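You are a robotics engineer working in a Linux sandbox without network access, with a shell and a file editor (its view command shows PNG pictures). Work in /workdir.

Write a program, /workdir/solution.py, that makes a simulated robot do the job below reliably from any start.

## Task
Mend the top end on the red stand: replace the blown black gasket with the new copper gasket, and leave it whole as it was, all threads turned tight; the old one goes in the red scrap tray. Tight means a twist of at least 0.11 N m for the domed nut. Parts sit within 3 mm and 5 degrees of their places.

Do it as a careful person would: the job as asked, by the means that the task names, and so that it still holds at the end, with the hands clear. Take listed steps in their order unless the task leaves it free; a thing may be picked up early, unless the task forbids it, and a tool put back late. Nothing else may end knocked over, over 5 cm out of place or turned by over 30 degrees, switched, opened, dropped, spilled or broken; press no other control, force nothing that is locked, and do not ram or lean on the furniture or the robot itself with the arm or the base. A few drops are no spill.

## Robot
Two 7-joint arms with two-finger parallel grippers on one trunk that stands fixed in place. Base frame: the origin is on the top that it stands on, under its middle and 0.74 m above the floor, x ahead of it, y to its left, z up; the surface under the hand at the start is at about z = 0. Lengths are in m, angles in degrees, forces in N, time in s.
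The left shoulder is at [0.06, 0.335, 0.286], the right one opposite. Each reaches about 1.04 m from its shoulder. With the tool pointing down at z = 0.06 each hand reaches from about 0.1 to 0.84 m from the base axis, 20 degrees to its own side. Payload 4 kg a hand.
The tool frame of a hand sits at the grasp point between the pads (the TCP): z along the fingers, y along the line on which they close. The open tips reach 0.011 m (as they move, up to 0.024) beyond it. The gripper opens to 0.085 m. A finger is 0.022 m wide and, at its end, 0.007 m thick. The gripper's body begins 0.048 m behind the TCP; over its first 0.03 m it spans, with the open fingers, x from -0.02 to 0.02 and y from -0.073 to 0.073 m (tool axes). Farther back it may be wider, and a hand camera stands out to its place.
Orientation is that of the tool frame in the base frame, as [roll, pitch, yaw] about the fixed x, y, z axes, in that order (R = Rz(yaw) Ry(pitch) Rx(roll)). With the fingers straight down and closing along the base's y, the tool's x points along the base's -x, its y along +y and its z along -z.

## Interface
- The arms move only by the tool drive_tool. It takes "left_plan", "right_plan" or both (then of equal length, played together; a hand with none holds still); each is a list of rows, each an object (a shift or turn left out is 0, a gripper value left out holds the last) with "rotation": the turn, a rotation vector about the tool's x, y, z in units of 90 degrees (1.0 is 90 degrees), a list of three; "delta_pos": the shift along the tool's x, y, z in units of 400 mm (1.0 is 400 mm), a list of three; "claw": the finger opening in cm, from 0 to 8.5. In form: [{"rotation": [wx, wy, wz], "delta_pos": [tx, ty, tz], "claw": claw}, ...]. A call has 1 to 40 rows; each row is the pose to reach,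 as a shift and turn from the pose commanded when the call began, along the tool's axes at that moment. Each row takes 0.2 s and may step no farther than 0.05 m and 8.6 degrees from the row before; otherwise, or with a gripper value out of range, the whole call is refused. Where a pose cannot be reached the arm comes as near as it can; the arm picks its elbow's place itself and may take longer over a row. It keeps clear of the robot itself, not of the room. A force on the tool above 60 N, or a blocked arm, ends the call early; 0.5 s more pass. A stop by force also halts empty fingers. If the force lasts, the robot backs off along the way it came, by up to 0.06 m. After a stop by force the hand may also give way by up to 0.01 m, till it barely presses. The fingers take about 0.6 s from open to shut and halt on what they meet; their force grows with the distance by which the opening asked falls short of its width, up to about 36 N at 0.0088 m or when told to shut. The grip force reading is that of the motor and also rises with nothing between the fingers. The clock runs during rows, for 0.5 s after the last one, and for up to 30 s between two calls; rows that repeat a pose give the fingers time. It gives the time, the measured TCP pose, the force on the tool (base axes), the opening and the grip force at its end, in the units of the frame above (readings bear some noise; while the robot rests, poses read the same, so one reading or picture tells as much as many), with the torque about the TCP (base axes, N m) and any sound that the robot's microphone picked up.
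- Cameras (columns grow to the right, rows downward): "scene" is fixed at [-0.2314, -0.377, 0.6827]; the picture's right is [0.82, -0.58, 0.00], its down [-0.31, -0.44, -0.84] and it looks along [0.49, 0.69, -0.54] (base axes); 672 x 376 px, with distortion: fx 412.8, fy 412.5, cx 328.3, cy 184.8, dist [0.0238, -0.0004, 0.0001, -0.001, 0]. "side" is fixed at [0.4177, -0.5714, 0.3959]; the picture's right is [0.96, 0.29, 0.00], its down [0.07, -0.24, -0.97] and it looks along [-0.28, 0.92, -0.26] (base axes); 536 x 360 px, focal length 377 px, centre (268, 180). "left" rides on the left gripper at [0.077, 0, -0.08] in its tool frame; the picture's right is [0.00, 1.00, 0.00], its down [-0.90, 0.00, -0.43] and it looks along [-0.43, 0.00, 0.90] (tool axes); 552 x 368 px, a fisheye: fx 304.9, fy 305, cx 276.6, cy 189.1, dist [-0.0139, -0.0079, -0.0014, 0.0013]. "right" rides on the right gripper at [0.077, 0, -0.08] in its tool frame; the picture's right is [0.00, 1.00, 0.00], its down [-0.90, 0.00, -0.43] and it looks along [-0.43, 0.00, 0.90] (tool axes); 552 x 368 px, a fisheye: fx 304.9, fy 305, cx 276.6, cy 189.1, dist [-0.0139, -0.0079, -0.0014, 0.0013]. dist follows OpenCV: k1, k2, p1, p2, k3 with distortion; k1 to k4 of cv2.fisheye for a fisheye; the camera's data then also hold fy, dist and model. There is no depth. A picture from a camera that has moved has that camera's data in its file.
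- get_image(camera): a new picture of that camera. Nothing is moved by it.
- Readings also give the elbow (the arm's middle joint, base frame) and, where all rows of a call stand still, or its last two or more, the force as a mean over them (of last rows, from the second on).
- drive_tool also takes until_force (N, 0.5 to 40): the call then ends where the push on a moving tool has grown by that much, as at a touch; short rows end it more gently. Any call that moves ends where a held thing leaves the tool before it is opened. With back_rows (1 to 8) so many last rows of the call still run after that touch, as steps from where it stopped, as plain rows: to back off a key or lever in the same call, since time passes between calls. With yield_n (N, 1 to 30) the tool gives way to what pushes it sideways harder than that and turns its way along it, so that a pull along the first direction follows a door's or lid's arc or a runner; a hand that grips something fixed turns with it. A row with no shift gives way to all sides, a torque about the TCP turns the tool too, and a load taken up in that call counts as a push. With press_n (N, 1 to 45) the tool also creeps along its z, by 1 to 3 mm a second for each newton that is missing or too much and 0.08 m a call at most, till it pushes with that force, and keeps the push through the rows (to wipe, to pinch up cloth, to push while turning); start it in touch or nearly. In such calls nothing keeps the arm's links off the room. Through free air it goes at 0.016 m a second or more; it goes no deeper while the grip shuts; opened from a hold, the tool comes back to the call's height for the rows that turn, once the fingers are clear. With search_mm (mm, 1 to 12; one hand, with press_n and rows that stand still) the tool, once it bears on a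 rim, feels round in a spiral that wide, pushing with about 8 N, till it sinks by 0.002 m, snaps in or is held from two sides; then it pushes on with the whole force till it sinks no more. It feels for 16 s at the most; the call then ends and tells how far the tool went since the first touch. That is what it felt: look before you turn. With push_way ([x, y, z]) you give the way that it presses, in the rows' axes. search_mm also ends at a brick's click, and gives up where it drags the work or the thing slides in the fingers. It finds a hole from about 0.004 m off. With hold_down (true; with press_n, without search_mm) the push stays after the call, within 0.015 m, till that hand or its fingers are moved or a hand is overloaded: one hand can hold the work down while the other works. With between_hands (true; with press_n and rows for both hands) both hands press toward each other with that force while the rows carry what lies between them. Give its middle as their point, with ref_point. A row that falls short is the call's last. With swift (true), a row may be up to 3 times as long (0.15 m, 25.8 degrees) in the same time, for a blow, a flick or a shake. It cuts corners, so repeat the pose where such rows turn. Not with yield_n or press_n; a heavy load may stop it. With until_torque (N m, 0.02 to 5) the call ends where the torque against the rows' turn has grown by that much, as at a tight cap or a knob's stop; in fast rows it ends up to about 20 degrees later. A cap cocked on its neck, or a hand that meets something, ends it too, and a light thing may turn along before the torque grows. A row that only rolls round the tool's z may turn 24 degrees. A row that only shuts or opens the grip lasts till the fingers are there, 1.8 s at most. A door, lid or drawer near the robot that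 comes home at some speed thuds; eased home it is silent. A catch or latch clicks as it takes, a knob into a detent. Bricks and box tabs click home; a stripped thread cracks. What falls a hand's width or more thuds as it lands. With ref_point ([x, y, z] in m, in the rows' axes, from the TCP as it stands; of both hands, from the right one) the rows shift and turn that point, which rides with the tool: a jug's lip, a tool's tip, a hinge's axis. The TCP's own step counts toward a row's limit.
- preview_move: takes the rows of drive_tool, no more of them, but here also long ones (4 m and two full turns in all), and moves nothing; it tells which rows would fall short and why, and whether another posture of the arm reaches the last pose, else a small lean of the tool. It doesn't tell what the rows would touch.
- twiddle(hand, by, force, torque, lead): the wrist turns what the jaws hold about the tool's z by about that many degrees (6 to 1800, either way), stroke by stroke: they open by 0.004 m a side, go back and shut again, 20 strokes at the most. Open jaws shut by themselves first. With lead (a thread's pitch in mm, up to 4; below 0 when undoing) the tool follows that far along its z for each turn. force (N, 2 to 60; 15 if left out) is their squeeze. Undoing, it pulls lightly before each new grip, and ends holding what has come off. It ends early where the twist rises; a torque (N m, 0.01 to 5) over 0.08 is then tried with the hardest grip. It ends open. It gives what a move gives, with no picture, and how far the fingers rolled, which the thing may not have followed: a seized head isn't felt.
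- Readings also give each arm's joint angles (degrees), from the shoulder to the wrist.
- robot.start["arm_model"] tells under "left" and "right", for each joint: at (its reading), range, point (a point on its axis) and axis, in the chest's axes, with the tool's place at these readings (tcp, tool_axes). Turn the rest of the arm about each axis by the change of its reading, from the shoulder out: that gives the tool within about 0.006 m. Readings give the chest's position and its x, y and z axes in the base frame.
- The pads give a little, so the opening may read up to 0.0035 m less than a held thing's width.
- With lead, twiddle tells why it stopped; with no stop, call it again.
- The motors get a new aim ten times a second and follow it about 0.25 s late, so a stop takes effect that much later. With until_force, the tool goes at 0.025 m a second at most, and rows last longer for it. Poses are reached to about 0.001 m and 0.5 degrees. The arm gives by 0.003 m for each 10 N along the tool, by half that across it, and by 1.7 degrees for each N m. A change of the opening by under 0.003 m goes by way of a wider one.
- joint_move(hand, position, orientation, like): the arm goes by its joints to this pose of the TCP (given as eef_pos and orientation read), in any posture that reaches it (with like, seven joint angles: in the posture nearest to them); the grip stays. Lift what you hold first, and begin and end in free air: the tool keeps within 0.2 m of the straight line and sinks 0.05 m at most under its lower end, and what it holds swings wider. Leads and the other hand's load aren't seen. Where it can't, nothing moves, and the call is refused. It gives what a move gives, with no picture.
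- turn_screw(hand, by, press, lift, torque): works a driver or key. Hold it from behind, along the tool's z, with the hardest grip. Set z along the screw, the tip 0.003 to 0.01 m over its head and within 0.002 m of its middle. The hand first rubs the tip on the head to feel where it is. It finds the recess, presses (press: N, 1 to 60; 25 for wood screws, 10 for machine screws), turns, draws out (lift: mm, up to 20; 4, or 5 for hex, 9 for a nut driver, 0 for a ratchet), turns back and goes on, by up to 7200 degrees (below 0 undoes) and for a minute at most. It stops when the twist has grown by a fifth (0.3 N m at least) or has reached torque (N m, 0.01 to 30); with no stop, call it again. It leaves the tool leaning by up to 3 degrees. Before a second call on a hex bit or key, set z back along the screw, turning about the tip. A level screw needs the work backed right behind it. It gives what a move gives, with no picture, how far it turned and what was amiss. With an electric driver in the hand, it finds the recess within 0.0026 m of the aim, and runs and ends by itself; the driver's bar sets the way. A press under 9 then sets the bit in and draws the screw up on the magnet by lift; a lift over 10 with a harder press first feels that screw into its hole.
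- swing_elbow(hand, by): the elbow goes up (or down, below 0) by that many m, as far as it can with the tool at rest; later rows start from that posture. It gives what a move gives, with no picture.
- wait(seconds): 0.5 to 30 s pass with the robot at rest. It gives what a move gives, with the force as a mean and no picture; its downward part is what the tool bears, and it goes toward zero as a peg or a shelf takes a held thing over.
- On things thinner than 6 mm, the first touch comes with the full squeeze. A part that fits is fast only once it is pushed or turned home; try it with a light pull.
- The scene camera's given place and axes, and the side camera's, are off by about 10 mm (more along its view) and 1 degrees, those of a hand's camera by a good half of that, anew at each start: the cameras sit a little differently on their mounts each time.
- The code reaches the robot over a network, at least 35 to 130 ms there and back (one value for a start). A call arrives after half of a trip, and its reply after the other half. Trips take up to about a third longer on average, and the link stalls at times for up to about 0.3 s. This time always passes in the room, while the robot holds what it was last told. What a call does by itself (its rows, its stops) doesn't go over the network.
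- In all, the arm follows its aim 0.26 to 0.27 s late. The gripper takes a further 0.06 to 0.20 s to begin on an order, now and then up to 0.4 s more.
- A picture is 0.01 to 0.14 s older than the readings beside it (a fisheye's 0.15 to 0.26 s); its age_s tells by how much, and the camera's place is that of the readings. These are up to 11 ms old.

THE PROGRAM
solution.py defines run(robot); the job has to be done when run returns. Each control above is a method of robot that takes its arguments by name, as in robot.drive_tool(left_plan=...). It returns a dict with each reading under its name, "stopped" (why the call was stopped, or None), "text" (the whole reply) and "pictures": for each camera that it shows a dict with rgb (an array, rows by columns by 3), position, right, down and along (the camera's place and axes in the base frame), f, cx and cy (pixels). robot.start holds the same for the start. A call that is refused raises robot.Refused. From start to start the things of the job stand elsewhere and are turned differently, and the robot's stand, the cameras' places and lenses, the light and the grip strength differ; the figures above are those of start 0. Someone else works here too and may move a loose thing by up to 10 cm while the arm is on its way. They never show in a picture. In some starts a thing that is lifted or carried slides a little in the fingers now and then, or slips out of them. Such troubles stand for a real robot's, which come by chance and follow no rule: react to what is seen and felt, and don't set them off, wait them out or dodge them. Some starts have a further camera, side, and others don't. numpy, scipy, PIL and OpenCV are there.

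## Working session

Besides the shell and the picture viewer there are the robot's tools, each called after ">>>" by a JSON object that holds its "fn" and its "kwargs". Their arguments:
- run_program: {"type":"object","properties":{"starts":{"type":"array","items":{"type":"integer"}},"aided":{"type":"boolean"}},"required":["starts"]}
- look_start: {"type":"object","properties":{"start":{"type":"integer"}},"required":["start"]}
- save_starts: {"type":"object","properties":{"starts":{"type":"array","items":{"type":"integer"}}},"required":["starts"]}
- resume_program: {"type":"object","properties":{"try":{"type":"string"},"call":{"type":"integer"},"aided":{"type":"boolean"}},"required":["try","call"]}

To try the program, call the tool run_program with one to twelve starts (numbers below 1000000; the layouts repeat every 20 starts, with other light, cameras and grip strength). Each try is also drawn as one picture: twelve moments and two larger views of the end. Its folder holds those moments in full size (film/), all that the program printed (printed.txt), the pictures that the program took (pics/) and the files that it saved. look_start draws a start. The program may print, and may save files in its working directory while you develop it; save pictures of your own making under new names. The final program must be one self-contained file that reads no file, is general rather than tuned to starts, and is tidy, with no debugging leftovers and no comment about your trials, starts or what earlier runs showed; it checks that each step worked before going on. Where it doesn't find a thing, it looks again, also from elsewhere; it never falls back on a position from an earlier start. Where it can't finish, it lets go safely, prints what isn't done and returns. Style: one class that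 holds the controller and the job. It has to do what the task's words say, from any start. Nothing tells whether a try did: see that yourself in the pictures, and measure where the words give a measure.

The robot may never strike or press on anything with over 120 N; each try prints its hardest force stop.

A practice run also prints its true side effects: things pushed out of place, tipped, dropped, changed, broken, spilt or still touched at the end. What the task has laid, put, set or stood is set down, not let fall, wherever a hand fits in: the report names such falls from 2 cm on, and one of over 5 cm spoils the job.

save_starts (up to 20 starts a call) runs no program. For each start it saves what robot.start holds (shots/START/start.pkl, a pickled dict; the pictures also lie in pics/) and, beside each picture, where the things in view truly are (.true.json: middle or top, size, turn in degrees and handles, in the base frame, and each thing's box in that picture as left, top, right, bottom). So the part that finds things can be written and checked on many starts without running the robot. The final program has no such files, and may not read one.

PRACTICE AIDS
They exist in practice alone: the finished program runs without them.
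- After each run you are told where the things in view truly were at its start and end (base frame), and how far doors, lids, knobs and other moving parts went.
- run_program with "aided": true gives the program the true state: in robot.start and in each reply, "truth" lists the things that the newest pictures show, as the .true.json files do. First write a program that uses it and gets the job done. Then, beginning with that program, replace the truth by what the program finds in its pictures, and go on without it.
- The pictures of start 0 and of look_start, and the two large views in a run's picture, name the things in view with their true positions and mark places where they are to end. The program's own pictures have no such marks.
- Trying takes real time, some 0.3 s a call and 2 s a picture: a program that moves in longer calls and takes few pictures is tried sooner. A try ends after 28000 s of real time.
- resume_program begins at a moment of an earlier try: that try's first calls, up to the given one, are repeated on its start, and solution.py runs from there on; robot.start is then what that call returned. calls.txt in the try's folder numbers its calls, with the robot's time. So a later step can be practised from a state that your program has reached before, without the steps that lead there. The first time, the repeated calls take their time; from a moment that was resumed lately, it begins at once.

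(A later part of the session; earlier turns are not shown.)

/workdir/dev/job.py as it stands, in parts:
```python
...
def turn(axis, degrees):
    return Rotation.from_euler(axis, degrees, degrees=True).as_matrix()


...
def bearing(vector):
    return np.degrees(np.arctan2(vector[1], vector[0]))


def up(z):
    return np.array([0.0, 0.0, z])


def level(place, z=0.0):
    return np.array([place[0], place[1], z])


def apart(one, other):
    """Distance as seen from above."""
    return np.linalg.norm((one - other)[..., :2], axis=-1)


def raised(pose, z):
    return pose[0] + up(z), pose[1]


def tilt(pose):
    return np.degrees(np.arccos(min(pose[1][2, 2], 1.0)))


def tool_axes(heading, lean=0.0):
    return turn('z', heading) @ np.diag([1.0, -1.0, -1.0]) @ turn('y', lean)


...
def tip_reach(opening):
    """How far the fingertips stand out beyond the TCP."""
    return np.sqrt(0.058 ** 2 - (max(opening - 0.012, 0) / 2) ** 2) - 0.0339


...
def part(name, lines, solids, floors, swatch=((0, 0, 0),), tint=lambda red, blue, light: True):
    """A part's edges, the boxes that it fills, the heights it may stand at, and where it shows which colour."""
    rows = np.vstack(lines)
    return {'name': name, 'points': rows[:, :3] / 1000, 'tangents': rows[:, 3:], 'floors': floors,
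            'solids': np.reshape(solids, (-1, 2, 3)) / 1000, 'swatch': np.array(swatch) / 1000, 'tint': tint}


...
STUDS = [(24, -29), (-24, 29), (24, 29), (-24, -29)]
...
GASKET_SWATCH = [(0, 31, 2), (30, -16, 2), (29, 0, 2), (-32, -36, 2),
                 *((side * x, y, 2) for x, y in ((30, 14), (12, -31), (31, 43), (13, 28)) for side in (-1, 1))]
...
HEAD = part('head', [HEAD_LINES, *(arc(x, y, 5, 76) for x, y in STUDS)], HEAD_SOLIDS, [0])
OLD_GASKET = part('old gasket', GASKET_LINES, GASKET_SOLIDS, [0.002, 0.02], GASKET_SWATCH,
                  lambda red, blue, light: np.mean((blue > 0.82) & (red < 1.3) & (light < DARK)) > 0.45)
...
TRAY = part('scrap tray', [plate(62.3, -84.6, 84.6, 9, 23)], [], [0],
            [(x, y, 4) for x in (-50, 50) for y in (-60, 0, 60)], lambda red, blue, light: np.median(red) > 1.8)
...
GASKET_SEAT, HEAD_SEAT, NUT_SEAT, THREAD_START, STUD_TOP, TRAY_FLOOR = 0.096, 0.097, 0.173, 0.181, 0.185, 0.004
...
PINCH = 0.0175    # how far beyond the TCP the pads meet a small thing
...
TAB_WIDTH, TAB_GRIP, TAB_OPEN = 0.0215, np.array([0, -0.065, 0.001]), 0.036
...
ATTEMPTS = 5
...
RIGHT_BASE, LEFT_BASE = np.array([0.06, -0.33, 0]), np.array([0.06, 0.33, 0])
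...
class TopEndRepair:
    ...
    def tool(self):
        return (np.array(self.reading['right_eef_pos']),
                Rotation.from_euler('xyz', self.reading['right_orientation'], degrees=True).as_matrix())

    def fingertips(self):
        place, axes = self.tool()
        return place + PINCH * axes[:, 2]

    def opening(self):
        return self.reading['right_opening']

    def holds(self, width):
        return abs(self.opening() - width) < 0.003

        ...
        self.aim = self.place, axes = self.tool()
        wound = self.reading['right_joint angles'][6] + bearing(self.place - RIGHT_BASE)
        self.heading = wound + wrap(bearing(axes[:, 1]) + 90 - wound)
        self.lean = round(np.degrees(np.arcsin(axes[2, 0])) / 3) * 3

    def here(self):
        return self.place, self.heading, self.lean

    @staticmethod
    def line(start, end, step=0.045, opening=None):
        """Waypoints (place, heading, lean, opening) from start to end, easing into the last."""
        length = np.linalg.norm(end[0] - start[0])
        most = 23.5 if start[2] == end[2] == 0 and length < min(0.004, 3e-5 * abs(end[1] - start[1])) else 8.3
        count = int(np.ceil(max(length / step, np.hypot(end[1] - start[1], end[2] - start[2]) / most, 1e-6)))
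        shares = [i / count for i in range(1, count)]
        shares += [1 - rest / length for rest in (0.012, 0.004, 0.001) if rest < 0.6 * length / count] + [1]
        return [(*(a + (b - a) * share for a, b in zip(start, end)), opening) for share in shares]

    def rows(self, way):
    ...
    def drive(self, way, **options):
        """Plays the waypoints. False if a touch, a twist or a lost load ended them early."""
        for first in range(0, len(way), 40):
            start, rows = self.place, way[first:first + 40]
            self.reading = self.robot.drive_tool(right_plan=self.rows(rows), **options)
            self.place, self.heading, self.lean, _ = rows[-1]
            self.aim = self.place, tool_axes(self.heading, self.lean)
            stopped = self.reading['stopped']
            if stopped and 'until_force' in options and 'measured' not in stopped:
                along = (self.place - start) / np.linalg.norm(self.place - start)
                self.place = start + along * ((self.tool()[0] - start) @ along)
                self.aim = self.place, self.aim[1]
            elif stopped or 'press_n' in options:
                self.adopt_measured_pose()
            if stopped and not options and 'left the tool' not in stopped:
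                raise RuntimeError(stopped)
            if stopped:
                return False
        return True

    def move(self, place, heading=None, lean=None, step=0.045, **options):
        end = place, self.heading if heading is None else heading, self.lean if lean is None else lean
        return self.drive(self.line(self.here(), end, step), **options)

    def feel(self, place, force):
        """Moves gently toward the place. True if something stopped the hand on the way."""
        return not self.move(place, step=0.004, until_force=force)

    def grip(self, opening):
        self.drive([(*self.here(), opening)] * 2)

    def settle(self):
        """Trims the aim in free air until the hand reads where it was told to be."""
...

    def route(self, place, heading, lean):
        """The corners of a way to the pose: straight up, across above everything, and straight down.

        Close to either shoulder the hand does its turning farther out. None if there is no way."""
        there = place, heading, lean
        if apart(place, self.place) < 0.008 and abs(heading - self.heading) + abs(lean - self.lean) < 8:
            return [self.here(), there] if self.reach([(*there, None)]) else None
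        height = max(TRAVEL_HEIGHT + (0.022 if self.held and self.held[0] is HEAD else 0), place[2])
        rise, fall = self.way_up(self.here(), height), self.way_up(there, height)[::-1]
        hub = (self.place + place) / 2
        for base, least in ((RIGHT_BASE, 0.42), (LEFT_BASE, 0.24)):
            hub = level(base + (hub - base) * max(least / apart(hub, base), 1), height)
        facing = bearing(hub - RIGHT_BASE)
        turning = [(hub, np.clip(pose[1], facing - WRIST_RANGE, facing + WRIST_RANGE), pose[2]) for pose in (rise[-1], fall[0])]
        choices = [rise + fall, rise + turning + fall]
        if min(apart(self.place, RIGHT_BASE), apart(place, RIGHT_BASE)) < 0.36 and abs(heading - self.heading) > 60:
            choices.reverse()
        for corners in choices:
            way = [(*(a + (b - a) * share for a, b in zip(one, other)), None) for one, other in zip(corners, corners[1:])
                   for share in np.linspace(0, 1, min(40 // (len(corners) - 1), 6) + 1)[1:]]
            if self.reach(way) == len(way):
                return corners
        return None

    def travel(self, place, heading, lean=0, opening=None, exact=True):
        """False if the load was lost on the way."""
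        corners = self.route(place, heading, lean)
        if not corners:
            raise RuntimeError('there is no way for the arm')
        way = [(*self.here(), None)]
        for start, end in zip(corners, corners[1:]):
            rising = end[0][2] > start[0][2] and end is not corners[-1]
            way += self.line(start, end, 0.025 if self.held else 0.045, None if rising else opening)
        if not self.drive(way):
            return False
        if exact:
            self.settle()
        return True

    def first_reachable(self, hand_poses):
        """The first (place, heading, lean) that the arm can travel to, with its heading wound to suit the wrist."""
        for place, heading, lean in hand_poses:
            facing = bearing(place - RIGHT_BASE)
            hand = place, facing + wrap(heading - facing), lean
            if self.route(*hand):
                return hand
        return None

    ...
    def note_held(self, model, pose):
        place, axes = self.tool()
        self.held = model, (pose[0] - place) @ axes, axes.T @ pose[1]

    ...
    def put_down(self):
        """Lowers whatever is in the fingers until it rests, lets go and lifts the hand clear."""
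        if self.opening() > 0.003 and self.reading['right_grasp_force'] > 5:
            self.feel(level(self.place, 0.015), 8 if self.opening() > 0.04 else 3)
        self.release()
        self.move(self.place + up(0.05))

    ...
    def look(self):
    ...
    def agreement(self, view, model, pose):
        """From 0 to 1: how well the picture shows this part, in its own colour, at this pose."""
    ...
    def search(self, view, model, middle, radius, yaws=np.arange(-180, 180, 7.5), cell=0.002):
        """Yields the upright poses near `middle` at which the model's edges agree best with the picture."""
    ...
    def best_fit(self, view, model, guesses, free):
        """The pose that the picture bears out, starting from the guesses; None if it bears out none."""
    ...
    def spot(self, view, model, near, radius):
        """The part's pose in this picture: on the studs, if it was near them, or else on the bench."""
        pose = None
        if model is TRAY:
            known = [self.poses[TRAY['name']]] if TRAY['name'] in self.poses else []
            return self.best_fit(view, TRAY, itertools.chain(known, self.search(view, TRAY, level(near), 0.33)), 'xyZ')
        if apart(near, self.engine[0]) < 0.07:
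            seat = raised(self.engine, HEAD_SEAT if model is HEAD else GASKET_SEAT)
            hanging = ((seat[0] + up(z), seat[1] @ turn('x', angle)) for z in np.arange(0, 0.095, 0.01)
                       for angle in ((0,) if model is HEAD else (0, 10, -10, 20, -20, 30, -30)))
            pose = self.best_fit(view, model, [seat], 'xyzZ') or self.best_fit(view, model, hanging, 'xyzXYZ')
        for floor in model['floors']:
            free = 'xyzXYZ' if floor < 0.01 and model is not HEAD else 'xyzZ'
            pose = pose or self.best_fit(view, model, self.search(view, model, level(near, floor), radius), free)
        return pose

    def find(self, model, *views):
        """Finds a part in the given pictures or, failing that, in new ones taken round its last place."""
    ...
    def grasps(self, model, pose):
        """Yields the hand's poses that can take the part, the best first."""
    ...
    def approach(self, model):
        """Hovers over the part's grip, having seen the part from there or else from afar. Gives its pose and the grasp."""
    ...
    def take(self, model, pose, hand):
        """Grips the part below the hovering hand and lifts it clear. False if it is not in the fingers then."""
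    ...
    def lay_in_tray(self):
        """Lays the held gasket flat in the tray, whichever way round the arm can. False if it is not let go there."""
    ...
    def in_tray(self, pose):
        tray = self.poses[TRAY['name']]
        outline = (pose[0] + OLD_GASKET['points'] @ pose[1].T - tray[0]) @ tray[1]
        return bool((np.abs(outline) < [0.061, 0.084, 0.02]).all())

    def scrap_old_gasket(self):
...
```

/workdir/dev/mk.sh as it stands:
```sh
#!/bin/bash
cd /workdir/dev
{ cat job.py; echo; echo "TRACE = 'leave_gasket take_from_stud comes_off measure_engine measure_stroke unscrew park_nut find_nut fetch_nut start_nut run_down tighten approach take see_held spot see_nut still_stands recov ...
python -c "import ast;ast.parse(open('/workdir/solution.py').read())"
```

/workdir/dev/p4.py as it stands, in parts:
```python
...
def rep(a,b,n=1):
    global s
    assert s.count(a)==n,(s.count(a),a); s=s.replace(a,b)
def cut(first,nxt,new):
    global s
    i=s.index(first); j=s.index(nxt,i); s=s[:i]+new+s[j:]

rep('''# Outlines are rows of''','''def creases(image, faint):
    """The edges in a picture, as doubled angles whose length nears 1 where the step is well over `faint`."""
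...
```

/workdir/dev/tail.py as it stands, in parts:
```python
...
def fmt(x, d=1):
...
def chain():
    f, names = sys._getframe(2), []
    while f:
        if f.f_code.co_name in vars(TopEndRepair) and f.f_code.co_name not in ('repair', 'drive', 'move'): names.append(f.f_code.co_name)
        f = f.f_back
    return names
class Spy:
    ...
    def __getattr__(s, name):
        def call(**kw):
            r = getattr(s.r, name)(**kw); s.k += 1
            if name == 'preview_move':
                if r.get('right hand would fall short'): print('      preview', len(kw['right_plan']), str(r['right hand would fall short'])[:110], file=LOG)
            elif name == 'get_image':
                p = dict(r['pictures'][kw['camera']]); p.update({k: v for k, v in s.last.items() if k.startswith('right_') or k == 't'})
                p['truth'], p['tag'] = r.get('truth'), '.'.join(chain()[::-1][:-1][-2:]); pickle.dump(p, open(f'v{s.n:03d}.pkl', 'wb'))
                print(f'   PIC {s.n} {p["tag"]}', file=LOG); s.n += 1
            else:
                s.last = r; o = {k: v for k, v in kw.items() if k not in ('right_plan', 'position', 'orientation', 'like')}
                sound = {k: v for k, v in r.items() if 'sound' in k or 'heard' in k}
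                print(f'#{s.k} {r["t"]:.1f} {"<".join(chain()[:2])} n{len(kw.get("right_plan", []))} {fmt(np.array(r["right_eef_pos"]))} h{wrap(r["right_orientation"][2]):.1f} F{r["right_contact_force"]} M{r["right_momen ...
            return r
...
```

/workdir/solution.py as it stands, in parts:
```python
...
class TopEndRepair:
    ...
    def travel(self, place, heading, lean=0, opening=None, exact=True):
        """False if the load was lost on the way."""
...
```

```bash
cd /workdir/dev; cp job.py job_v5.py; cat > p12.py <<'EOF'
exec(open('p4.py').read().split("rep('''# Outlines")[0])
rep('''        """Plays the waypoints. False if a touch, a twist or a lost load ended them early."""''',
    '''        """Plays the waypoints. False if a touch, a twist, a lost load or the arm's reach ended them early."""''')
rep('''            stopped = self.reading['stopped']
            if stopped and 'until_force' in options and 'measured' not in stopped:''',
'''            stopped, (shift, twist) = self.reading['stopped'], self.deviation()
            short = np.linalg.norm(shift) > 0.008 or np.linalg.norm(twist) > 0.1
            if stopped and 'until_force' in options and 'measured' not in stopped:''')
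rep('''            elif stopped or 'press_n' in options:''', '''            elif stopped or short or 'press_n' in options:''')
rep('''            if stopped:
                return False
        return True
''', '''            if stopped or short:
                return False
        return True
''')
rep('''    @staticmethod
    def line(start''', '''    def deviation(self):
        """The shift and turn from where the hand should be to where it is."""
        place, axes = self.tool()
        return place - self.place, Rotation.from_matrix(axes @ tool_axes(self.heading, self.lean).T).as_rotvec()

    @staticmethod
    def line(start''')
rep('''            place, axes = self.tool()
            shift, twist = place - self.place, Rotation.from_matrix(axes @ self.aim[1].T).as_rotvec()
            if np.linalg.norm(shift) > 0.008:
                raise RuntimeError('the arm fell short of its aim')
''', '''            shift, twist = self.deviation()
''')
rep('''    def route(self, place, heading, lean):''', '''    def route(self, place, heading, lean, detour=False):''')
rep('''Close to either shoulder the hand does its turning farther out. None if there is no way."""''',
    '''Close to either shoulder the hand makes a detour to do its turning farther out. None if there is no way."""''')
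rep('''        if min(apart(self.place, RIGHT_BASE), apart(place, RIGHT_BASE)) < 0.36 and abs(heading - self.heading) > 60:''',
    '''        if detour or min(apart(self.place, RIGHT_BASE), apart(place, RIGHT_BASE)) < 0.36 and abs(heading - self.heading) > 60:''')
rep('''            way = [(*(a + (b - a) * share for a, b in zip(one, other)), None) for one, other in zip(corners, corners[1:])
                   for share in np.linspace(0, 1, min(40 // (len(corners) - 1), 6) + 1)[1:]]
''', '''            legs = [self.line(start, end) for start, end in zip(corners, corners[1:])]
            skip = sum(map(len, legs)) // (41 - len(legs)) + 1
            way = [point for leg in legs for point in leg[::-skip][::-1]]
''')
cut('''        corners = self.route(place, heading, lean)
        if not corners:''', '''    def first_reachable''', '''        for detour in (False, True, True):
            corners = self.route(place, heading, lean, detour)
            if not corners:
                break
            way = [(*self.here(), None)]
            for start, end in zip(corners, corners[1:]):
                rising = end[0][2] > start[0][2] and end is not corners[-1]
                way += self.line(start, end, 0.025 if self.held else 0.045, None if rising else opening)
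            arrived = self.drive(way)
            if arrived and exact:
                self.settle()
            if arrived or self.reading['stopped']:
                return arrived
        raise RuntimeError('there is no way for the arm')

''')
# best of all floors
rep('''        for floor in model['floors']:
            free = 'xyzXYZ' if floor < 0.01 and model is not HEAD else 'xyzZ'
            pose = pose or self.best_fit(view, model, self.search(view, model, level(near, floor), radius), free)
        return pose
''', '''        lying = (self.best_fit(view, model, self.search(view, model, level(near, floor), radius), free)
                 for floor, free in model['floors'])
        return pose or max(filter(None, lying), key=lambda pose: self.agreement(view, model, pose), default=None)
''')
open('job.py','w').write(s)
EOF
grep -n "floors" job.py; grep -n "settle\|deviation" job.py
```

```text
116:def part(name, lines, solids, floors, swatch=((0, 0, 0),), tint=lambda red, blue, light: True):
119:    return {'name': name, 'points': rows[:, :3] / 1000, 'tangents': rows[:, 3:], 'floors': floors,
579:        for floor in model['floors']:
269:    def settle(self):
332:            self.settle()
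930:        self.settle()
1123:        self.settle()
1182:                self.settle()
```

```bash
cd /workdir/dev; python - <<'EOF'
t=open('p12.py').read()
i=t.index('# best of all floors'); t=t[:i]
t+='''
rep("def part(name, lines, solids, floors, swatch", "def part(name, lines, solids, swatch")
rep("the boxes that it fills, the heights it may stand at, and where", "the boxes that it fills, and where")
rep("'tangents': rows[:, 3:], 'floors': floors,", "'tangents': rows[:, 3:],")
rep("for x, y in STUDS)], [0])\\nHEAD", "for x, y in STUDS)])\\nHEAD")
rep("HEAD_SOLIDS, [0])", "HEAD_SOLIDS)")
rep("GASKET_SOLIDS, [0.002, 0.02], GASKET_SWATCH", "GASKET_SOLIDS, GASKET_SWATCH")
rep("GASKET_SOLIDS, [0.02, 0.002], GASKET_SWATCH", "GASKET_SOLIDS, GASKET_SWATCH")
rep("9, 23)], [], [0],", "9, 23)], [],")
cut("    def spot(self", "    def find(self", \'\'\'    def spot(self, view, model, near, radius):
        """The part's pose in this picture: seated, caught on the studs, or else lying on the bench or on something low."""
        if model is TRAY:
            known = [self.poses[TRAY['name']]] if TRAY['name'] in self.poses else []
            return self.best_fit(view, TRAY, itertools.chain(known, self.search(view, TRAY, level(near), 0.33)), 'xyZ')
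        if apart(near, self.engine[0]) < 0.04 + radius:
            seat = raised(self.engine, HEAD_SEAT if model is HEAD else GASKET_SEAT)
            leans = [(0, 0)] if model is HEAD else [(0, 0), (0, 12), (0, -12), *((x, 0) for x in (10, -10, 20, -20, 30, -30))]
            hanging = ((seat[0] + up(z), seat[1] @ turn('xy', lean)) for z in np.arange(0, 0.095, 0.01) for lean in leans)
            on_top = self.search(view, model, level(seat[0], STUD_TOP), 0.05)
            pose = (self.best_fit(view, model, [seat], 'xyzZ')
                    or self.best_fit(view, model, itertools.chain(hanging, on_top), 'xyzXYZ'))
            if pose:
                return pose
        floors = [(0, 'xyzZ')] if model is HEAD else [(0.002, 'xyzXYZ'), (0.011, 'xyzXYZ'), (0.02, 'xyzZ')]
        poses = [self.best_fit(view, model, self.search(view, model, level(near, z), radius), free) for z, free in floors]
        return max(filter(None, poses), key=lambda pose: self.agreement(view, model, pose) - 0.004 * tilt(pose), default=None)

\'\'\')
cut("        heading, tab = bearing(pose[1][:, 0]) + 90", "    def approach", \'\'\'        heading, tab = bearing(pose[1][:, 0]) + 90, pose[0] + pose[1] @ TAB_GRIP
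        if tab[2] < 0.012:    # lying flat, it is caught between the corners of the pads
            corner = level(pose[0] + pose[1] @ (0, -0.058, 0), np.clip(tab[2], 0.002, 0.004) - 0.007)
            for lean in (15, 20, 10):
                yield corner - tool_axes(heading, lean) @ (-0.011, 0, tip_reach(TAB_WIDTH)), heading, lean
            return
        for lean in (15, 10, 5, 0):
            yield tab - PINCH * tool_axes(heading, lean)[:, 2], heading, lean

\'\'\')
rep(\'\'\'        if self.feel(hand[0], force / 2 + 1) and self.place[2] > hand[0][2] + leeway:
\'\'\', \'\'\'        touched = self.feel(hand[0], force / 2 + 1)
        if touched and self.place[2] > hand[0][2] + leeway:
\'\'\')
rep(\'\'\'        self.grip(0.0)
        self.note_held(model, pose)
        if self.holds(width):
            self.feel(self.place + up(0.012), 10 + force)
\'\'\', \'\'\'        flat = touched and model is not HEAD
        if flat:    # pressed down and squeezed gently at first, or the pads would ride up over the tab
            self.move(self.place - up(0.002))
        self.grip(width - 0.003 if flat else 0.0)
        self.note_held(model, pose)
        if flat or self.holds(width):
            self.feel(self.place + up(0.012), 10 + force)
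        if flat:
            self.grip(0.0)
\'\'\')
rep(\'\'\'        for _ in range(ATTEMPTS):
            tray = self.find(TRAY)
\'\'\', \'\'\'        for attempt in range(ATTEMPTS):
            tray = self.find(TRAY) if attempt else self.poses[TRAY['name']]
\'\'\')
cut("    def scrap_old_gasket", "    def put_on_new_gasket", \'\'\'    def scrap_old_gasket(self):
        """Lays the old gasket in the tray. If it falls in, it is taken up and laid down properly where the fingers can get at it."""
        for attempt in range(2 * ATTEMPTS):
            laid = False
            if self.take(OLD_GASKET, *self.approach(OLD_GASKET)):
                laid = self.lay_in_tray()
                if not laid:
                    self.put_down()
            self.move(level(self.place, max(self.place[2], 0.2)))
            view = self.look()
            self.find(TRAY, view)
            pose = self.find(OLD_GASKET, view)
            if self.in_tray(pose) and (laid or attempt >= ATTEMPTS or not self.first_reachable(self.grasps(OLD_GASKET, pose))):
                return
        raise RuntimeError('the old gasket does not get into the tray')

\'\'\')
open('job.py','w').write(s)
'''
open('p12.py','w').write(t)
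EOF
python p12.py && diff job_v5.py job.py | grep -c '^[<>]'; grep -h "feel<take " ../runs/023*/log.txt | cut -c1-150 | awk '{print $3,$4,$5,$7,$9,$11,$12,$13}' | grep "o36" | head -30; grep -h "run_down" ../runs/023_start132/log.txt | head -12 | cut -c1-170
```

```text
128
feel<take n28 [182.5,36.4,114.2] F[-0.1,-0.1,0.1] o36.1 {'until_force': 4.0} J[36.5,25.9,-39.2,126.9,32.6,21.
feel<take n28 [185.3,36.1,113.9] F[0.7,0.0,-0.6] o36.1 {'until_force': 4.0} J[26.2,31.9,-54.7,126.4,51.3,27.8,
feel<take n28 [182.3,34.9,115.6] F[-1.2,0.7,0.3] o36.1 {'until_force': 4.0} J[29.1,29.2,-50.2,127.0,45.9,25.
feel<take n26 [307.1,-127.5,38.9] F[0.4,-0.7,0.4] o36.0 {'until_force': 4.0} J[8.0,33.9,-23.8,136.7,-6.3,5.
feel<take n23 [310.7,-36.0,36.4] F[-0.1,-0.1,0.1] o36.5 {'until_force': 4.0} J[26.3,35.7,-20.3,129.2,18.8,5.
feel<take n22 [336.3,-104.0,26.6] F[-0.1,0.9,-0.3] o36.1 {'until_force': 4.0} J[6.4,39.4,-27.6,128.4,13.3,
feel<take n23 [323.4,-105.5,26.4] F[0.1,0.3,-0.4] o36.0 {'until_force': 4.0} J[8.8,38.1,-25.8,131.5,13.0,
feel<take n23 [312.2,-106.6,25.6] F[-0.9,0.1,0.5] o36.3 {'until_force': 4.0} J[10.4,37.4,-24.5,134.5,12.8,4.
feel<take n24 [310.3,67.0,38.1] F[0.8,-0.5,0.2] o36.4 {'until_force': 4.0} J[13.8,58.5,-62.9,113.7,76.9,42
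#296 692.4 run_down<put_on_nut n1 [209.4,77.0,210.7] h-140.0 F[1.7,-1.5,0.6] M[-0.05,-0.05,0.01] o13.9 g37.8    J[26.1,51.2,-85.1,95.4,51.4,83.0,102.8]
#297 697.1 run_down<put_on_nut n13 [208.9,76.6,208.4] h-80.0 F[-1.2,-3.7,1.2] M[-0.06,0.03,0.05] o13.9 g37.9 {'until_torque': 0.1}   J[117.0,42.8,81.7,99.4,-43.7,77.4,-10
#298 703.5 run_down<put_on_nut n16 [209.4,76.4,207.9] h-139.7 F[2.3,-1.1,1.9] M[-0.03,-0.04,0.02] o13.9 g37.7    J[26.4,60.1,-95.7,95.9,59.6,92.0,96.0]
#299 708.0 run_down<put_on_nut n13 [208.9,76.6,207.0] h-80.1 F[1.5,-3.7,0.0] M[-0.04,0.02,0.02] o13.9 g37.6 {'until_torque': 0.1}   J[116.7,43.1,81.4,99.1,-43.7,77.7,-106
#301 715.3 run_down<put_on_nut n16 [209.0,76.2,205.7] h-139.8 F[1.3,-1.8,0.9] M[0.03,-0.05,0.03] o13.9 g37.8    J[26.4,60.2,-95.5,96.2,59.8,91.8,95.6]
#302 719.9 run_down<put_on_nut n13 [208.8,76.0,204.6] h-80.1 F[0.4,-4.6,0.1] M[-0.16,0.05,-0.01] o13.9 g37.8 {'until_torque': 0.1}   J[116.6,42.0,79.9,99.7,-42.8,75.9,-10
#303 726.3 run_down<put_on_nut n16 [209.2,76.4,205.7] h-139.8 F[1.2,-1.8,-0.3] M[-0.03,-0.03,0.05] o13.9 g38.1    J[26.0,56.6,-91.1,95.9,56.5,87.8,98.7]
#304 730.9 run_down<put_on_nut n13 [208.9,76.5,204.5] h-79.9 F[-1.2,-7.1,2.8] M[-0.05,0.04,-0.02] o13.9 g38.4 {'until_torque': 0.1}   J[116.4,42.2,79.8,99.5,-42.9,76.3,-1
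#305 737.9 run_down<put_on_nut n16 [209.4,76.6,204.5] h-139.7 F[1.1,-2.0,0.2] M[-0.02,-0.06,0.01] o13.9 g38.0    J[26.4,56.5,-90.7,96.0,56.6,87.8,98.6]
#306 742.5 run_down<put_on_nut n13 [209.0,76.6,203.4] h-79.9 F[-0.4,-2.4,0.8] M[-0.06,0.06,0.0] o13.9 g37.6 {'until_torque': 0.1}   J[116.4,42.2,79.9,99.7,-43.2,76.1,-107
#307 748.5 run_down<put_on_nut n16 [209.3,76.5,203.7] h-139.7 F[1.3,-1.9,2.4] M[-0.07,-0.01,0.02] o13.9 g37.6    J[26.4,57.8,-92.0,95.8,57.4,89.0,97.9]
#308 753.1 run_down<put_on_nut n13 [209.0,76.2,202.6] h-80.0 F[-1.6,-2.9,1.5] M[-0.04,0.2,-0.02] o13.9 g37.6 {'until_torque': 0.1}   J[116.6,42.5,80.1,99.9,-43.3,76.0,-10
```

```bash
cd /workdir/dev; cat > x8.py <<'EOF'

def run(robot):
    c = TopEndRepair(Spy(robot))
    goal = np.array([0.039, 0.1904, 0.0575])
    print([(fmt(p), round(h, 1), l) for p, h, l in c.route(goal, -60.0, 0)])
    real = c.reach
    c.reach = lambda way: len(way)
    print(c.travel(goal, -60.0, 0), fmt(c.tool()), c.heading)
EOF
sed -i "s/sound = {k: v for k, v in r.items() if 'sound' in k or 'heard' in k}/sound = {k[:24]: str(v)[:90] for k, v in r.items() if 'sound' in k or 'heard' in k or 'out of reach' in k}/" tail.py
./mk.sh; cat x8.py >> ../solution.py; timeout 500 python mock2.py 1 17,900 2>&1 | tail -5
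```

```text
    self.travel(*hand, opening=None if self.held else 0.085, exact=False)
    ~~~~~~~~~~~^^^^^^^^^^^^^^^^^^^^^^^^^^^^^^^^^^^^^^^^^^^^^^^^^^^^^^^^^^
  File "/workdir/dev/job.py", line 327, in travel
    corners = self.route(place, heading, lean, detour)
TypeError: M.route() takes 4 positional arguments but 5 were given
```

>>> {"fn": "resume_program", "kwargs": {"try": "024_start120", "call": 82}}

```text
start 120: the program ran to its end; ended at 272 s after 6 calls; force stops 0; side effects: head nut is still touched; picture: runs/027_start120/film.png
truly, at the start (base frame, m): new copper gasket middle [0.328, 0.023, 0.021], turned -78.0 degrees; finned cylinder head middle [0.184, 0.208, 0.129], turned -90.0 degrees; camshaft middle [0.185, 0.215, 0.151], turned -90.0 degrees; rocker carrier middle [0.185, 0.205, 0.162], turned -90.0 degrees; domed nut middle [0.161, 0.234, 0.182], turned -90.0 degrees; domed nut middle [0.209, 0.234, 0.182], turned -90.0 degrees; domed nut middle [0.161, 0.176, 0.182], turned -90.0 degrees; domed nut middle [0.209, 0.176, 0.182], turned -90.0 degrees; blown black gasket middle [0.185, 0.195, 0.097], turned -90.0 degrees; scrap tray top [0.172, 0.015, 0.004], turned -90.0 degrees; top end leaflet middle [0.511, 0.147, 0.133], turned -94.0 degrees; wooden gasket rest middle [0.325, 0.038, 0.01], turned -78.0 degrees; ramp plate middle [0.35, -0.15, 0.007], turned -90.0 degrees
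truly, at the end (base frame, m): new copper gasket middle [0.328, 0.023, 0.021], turned -78.0 degrees; finned cylinder head middle [0.184, 0.208, 0.129], turned -90.0 degrees; camshaft middle [0.185, 0.215, 0.151], turned -90.0 degrees; rocker carrier middle [0.185, 0.205, 0.162], turned -90.0 degrees; domed nut middle [0.039, 0.191, 0.04], turned 120.0 degrees; domed nut middle [0.209, 0.234, 0.182], turned -90.0 degrees; domed nut middle [0.161, 0.176, 0.182], turned -90.0 degrees; domed nut middle [0.282, 0.114, 0.009], turned -150.0 degrees; blown black gasket middle [0.185, 0.195, 0.097], turned -90.0 degrees; scrap tray top [0.172, 0.015, 0.004], turned -90.0 degrees; red scrap tray middle [0.172, 0.015, 0.012], turned -90.0 degrees; wooden gasket rest middle [0.325, 0.038, 0.01], turned -78.0 degrees; steel parts pan middle [0.315, 0.38, 0.008], turned -90.0 degrees; long steel sleeve middle [0.175, -0.155, 0.02], turned -90.0 degrees; beige shorts middle [0.038, 0.711, 0.028], its own corners (two of the hem, then the upper outer ends) [[-0.037, 0.703, 0.001], [0.053, 0.804, 0.002], [0.003, 0.761, 0.023], [0.137, 0.75, 0.001]], the middle of its top edge [0.099, 0.765, 0.017], 20% lying open; black starter ratchet middle [0.25, -0.15, 0.005], turned -90.0 degrees
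[('[161.4,234.4,217.0]', np.float64(112.2), 0), ('[161.4,234.4,240.0]', np.float64(112.2), 0), ('[137.6,102.9,240.0]', np.float64(112.2), 0), ('[137.6,102.9,240.0]', np.float64(-60.0), 0), ('[39.0,190.4,240.0]', -60.0, 0), ('[39.0,190.4,57.5]', -60.0, 0)]
True [39.3,191.0,57.8]/[180.0,0.4,-60.1] -60.0
```

```bash
cd /workdir/dev; grep -n "def route" -A3 mock2.py; sed -i 's/def route(self, *place, *heading, *lean)/def route(self, place, heading, lean, detour=False)/; s/def route(s, *p, *h, *l)/def route(s,p,h,l,detour=False)/' mock2.py; timeout 560 python mock2.py 1 17,900 2>&1 | tail -8; cat t33.py; cat x5.py
```

```text
84:    def route(s,p,h,l): return super().route(p,h,l) if abs(h-bearing(p-RIGHT_BASE))<160 else None
85-    def see_nut(s,v,near,least,others=()): return ([(level(n["p"]),np.eye(3)) for n in s.world.nuts if n["p"][2]<0.01 and apart(n["p"],near)<0.014]+[None])[0]
86-    def changes(s,v,floor,least): return [level(n["p"]) for n in s.world.nuts if n["p"][2]<0.01 and floor==0]
87-if __name__=='__main__':
The top end is mended.
1 851 269 300 [('nut drop', np.float64(0.0)), ('nut drop', np.float64(0.0)), ('nut drop', np.float64(0.0)), ('nut drop', np.float64(0.0)), ('head', np.float64(0.0)), ('old gasket', np.float64(0.0)), ('new gasket', np.float64(0.0)), ('head', np.float64(0.0))] [-39, -39, -39, -39]
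nut 1 is tight: 0.42 N m
nut 2 is tight: 0.42 N m
nut 3 is tight: 0.42 N m
nut 4 is tight: 0.42 N m
The top end is mended.
17 853 270 300 [('nut drop', np.float64(0.0)), ('nut drop', np.float64(0.0)), ('nut drop', np.float64(0.0)), ('nut drop', np.float64(0.0)), ('head', np.float64(0.0)), ('old gasket', np.float64(0.0)), ('new gasket', np.float64(0.0)), ('head', np.float64(0.0))] [-39, -39, -39, -39]
from t4 import *
import re,sys
run=sys.argv[1]; full={'old gasket':'blown black gasket','new gasket':'new copper gasket','head':'finned cylinder head'}
for d in sorted(glob.glob(f'/workdir/runs/{run}_start*')):
    s=d.split('_start')[1]; P=load(f'{run}_start{s}'); name=None; line=''
    for l in open(d+'/log.txt'):
        if l.startswith('DROP'):
            if line: print(line)
            name=re.match(r'DROP (\D+) \d',l).group(1); v=[np.array(eval(x)) for x in re.findall(r'(?<!/)\[[^]]*\]',l)]; E=v[-1]
            line=f'{s} {name[:4]} at {(v[0]-E).round().astype(int).tolist()} '; want=True
        elif name and 'PIC' in l and want:
            k=int(l.split()[1]); t=[x for x in P[k]['truth'] or [] if x['name']==full[name]]
            if t: t=t[0]; line+=f'-> P{k} {(np.array(t["centre"])*1000-E).round().astype(int).tolist()} yaw {t.get("turn",t.get("yaw"))} tilt {t.get("tilt")} '; want=False
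        elif name and re.match(r'  = (take|lay_in_tray|lower_onto_studs)\(',l): line+=l[4:6]+('+' if 'True' in l else '-')+' '
        elif l.startswith('FAIL'): line+=l[18:60].strip()
    print(line)
print(t.keys())

def run(robot):
    spy = Spy(robot); c = TopEndRepair(spy); rng = np.random.default_rng(int(robot.start['pictures']['right']['rgb'].sum()) % 100000)
    def T(tag):
        r = spy.get_image(camera='right'); studs = np.array([n['stud'] for n in c.nuts[1:]])
        L = [x for x in r['truth'] if 'domed' in x['name'] and apart(studs, np.array(x['centre'])).min() > 0.003]
        print('TRUTH', tag, [(x.get('centre'), x.get('tilt')) for x in L], file=LOG)
    try:
        c.survey(); nut = c.nuts[0]; c.take_from_stud(nut, NUT_SEAT)
        for k in range(4):
            spot = level(nut['stud'], 0.24) + turn('z', rng.uniform(0, 360)) @ (rng.uniform(0.003, 0.045), 0, 0)
            c.measure_stroke(nut); c.travel(spot, c.heading)
            print('DROP', fmt(spot - c.engine[0]), file=LOG); c.grip(c.opening() + 0.008); c.drive([(*c.here(), 0.0)] * 3); T('dropped')
            c.park_nut(nut); T('recovered')
            for _ in range(4):
                if c.fetch_nut(nut): break
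            T('fetched'); print('OFF', fmt(c.tool()[0]), file=LOG)
        c.park_nut(nut); print('all recovered')
    except Exception as e:
        print(repr(e)); print('FAIL', repr(e), file=LOG); print(traceback.format_exc(), file=LOG); c.give_up()
```

```bash
cd /workdir/dev; ./mk.sh; cat x6.py >> ../solution.py
```

```text
(no output)
```

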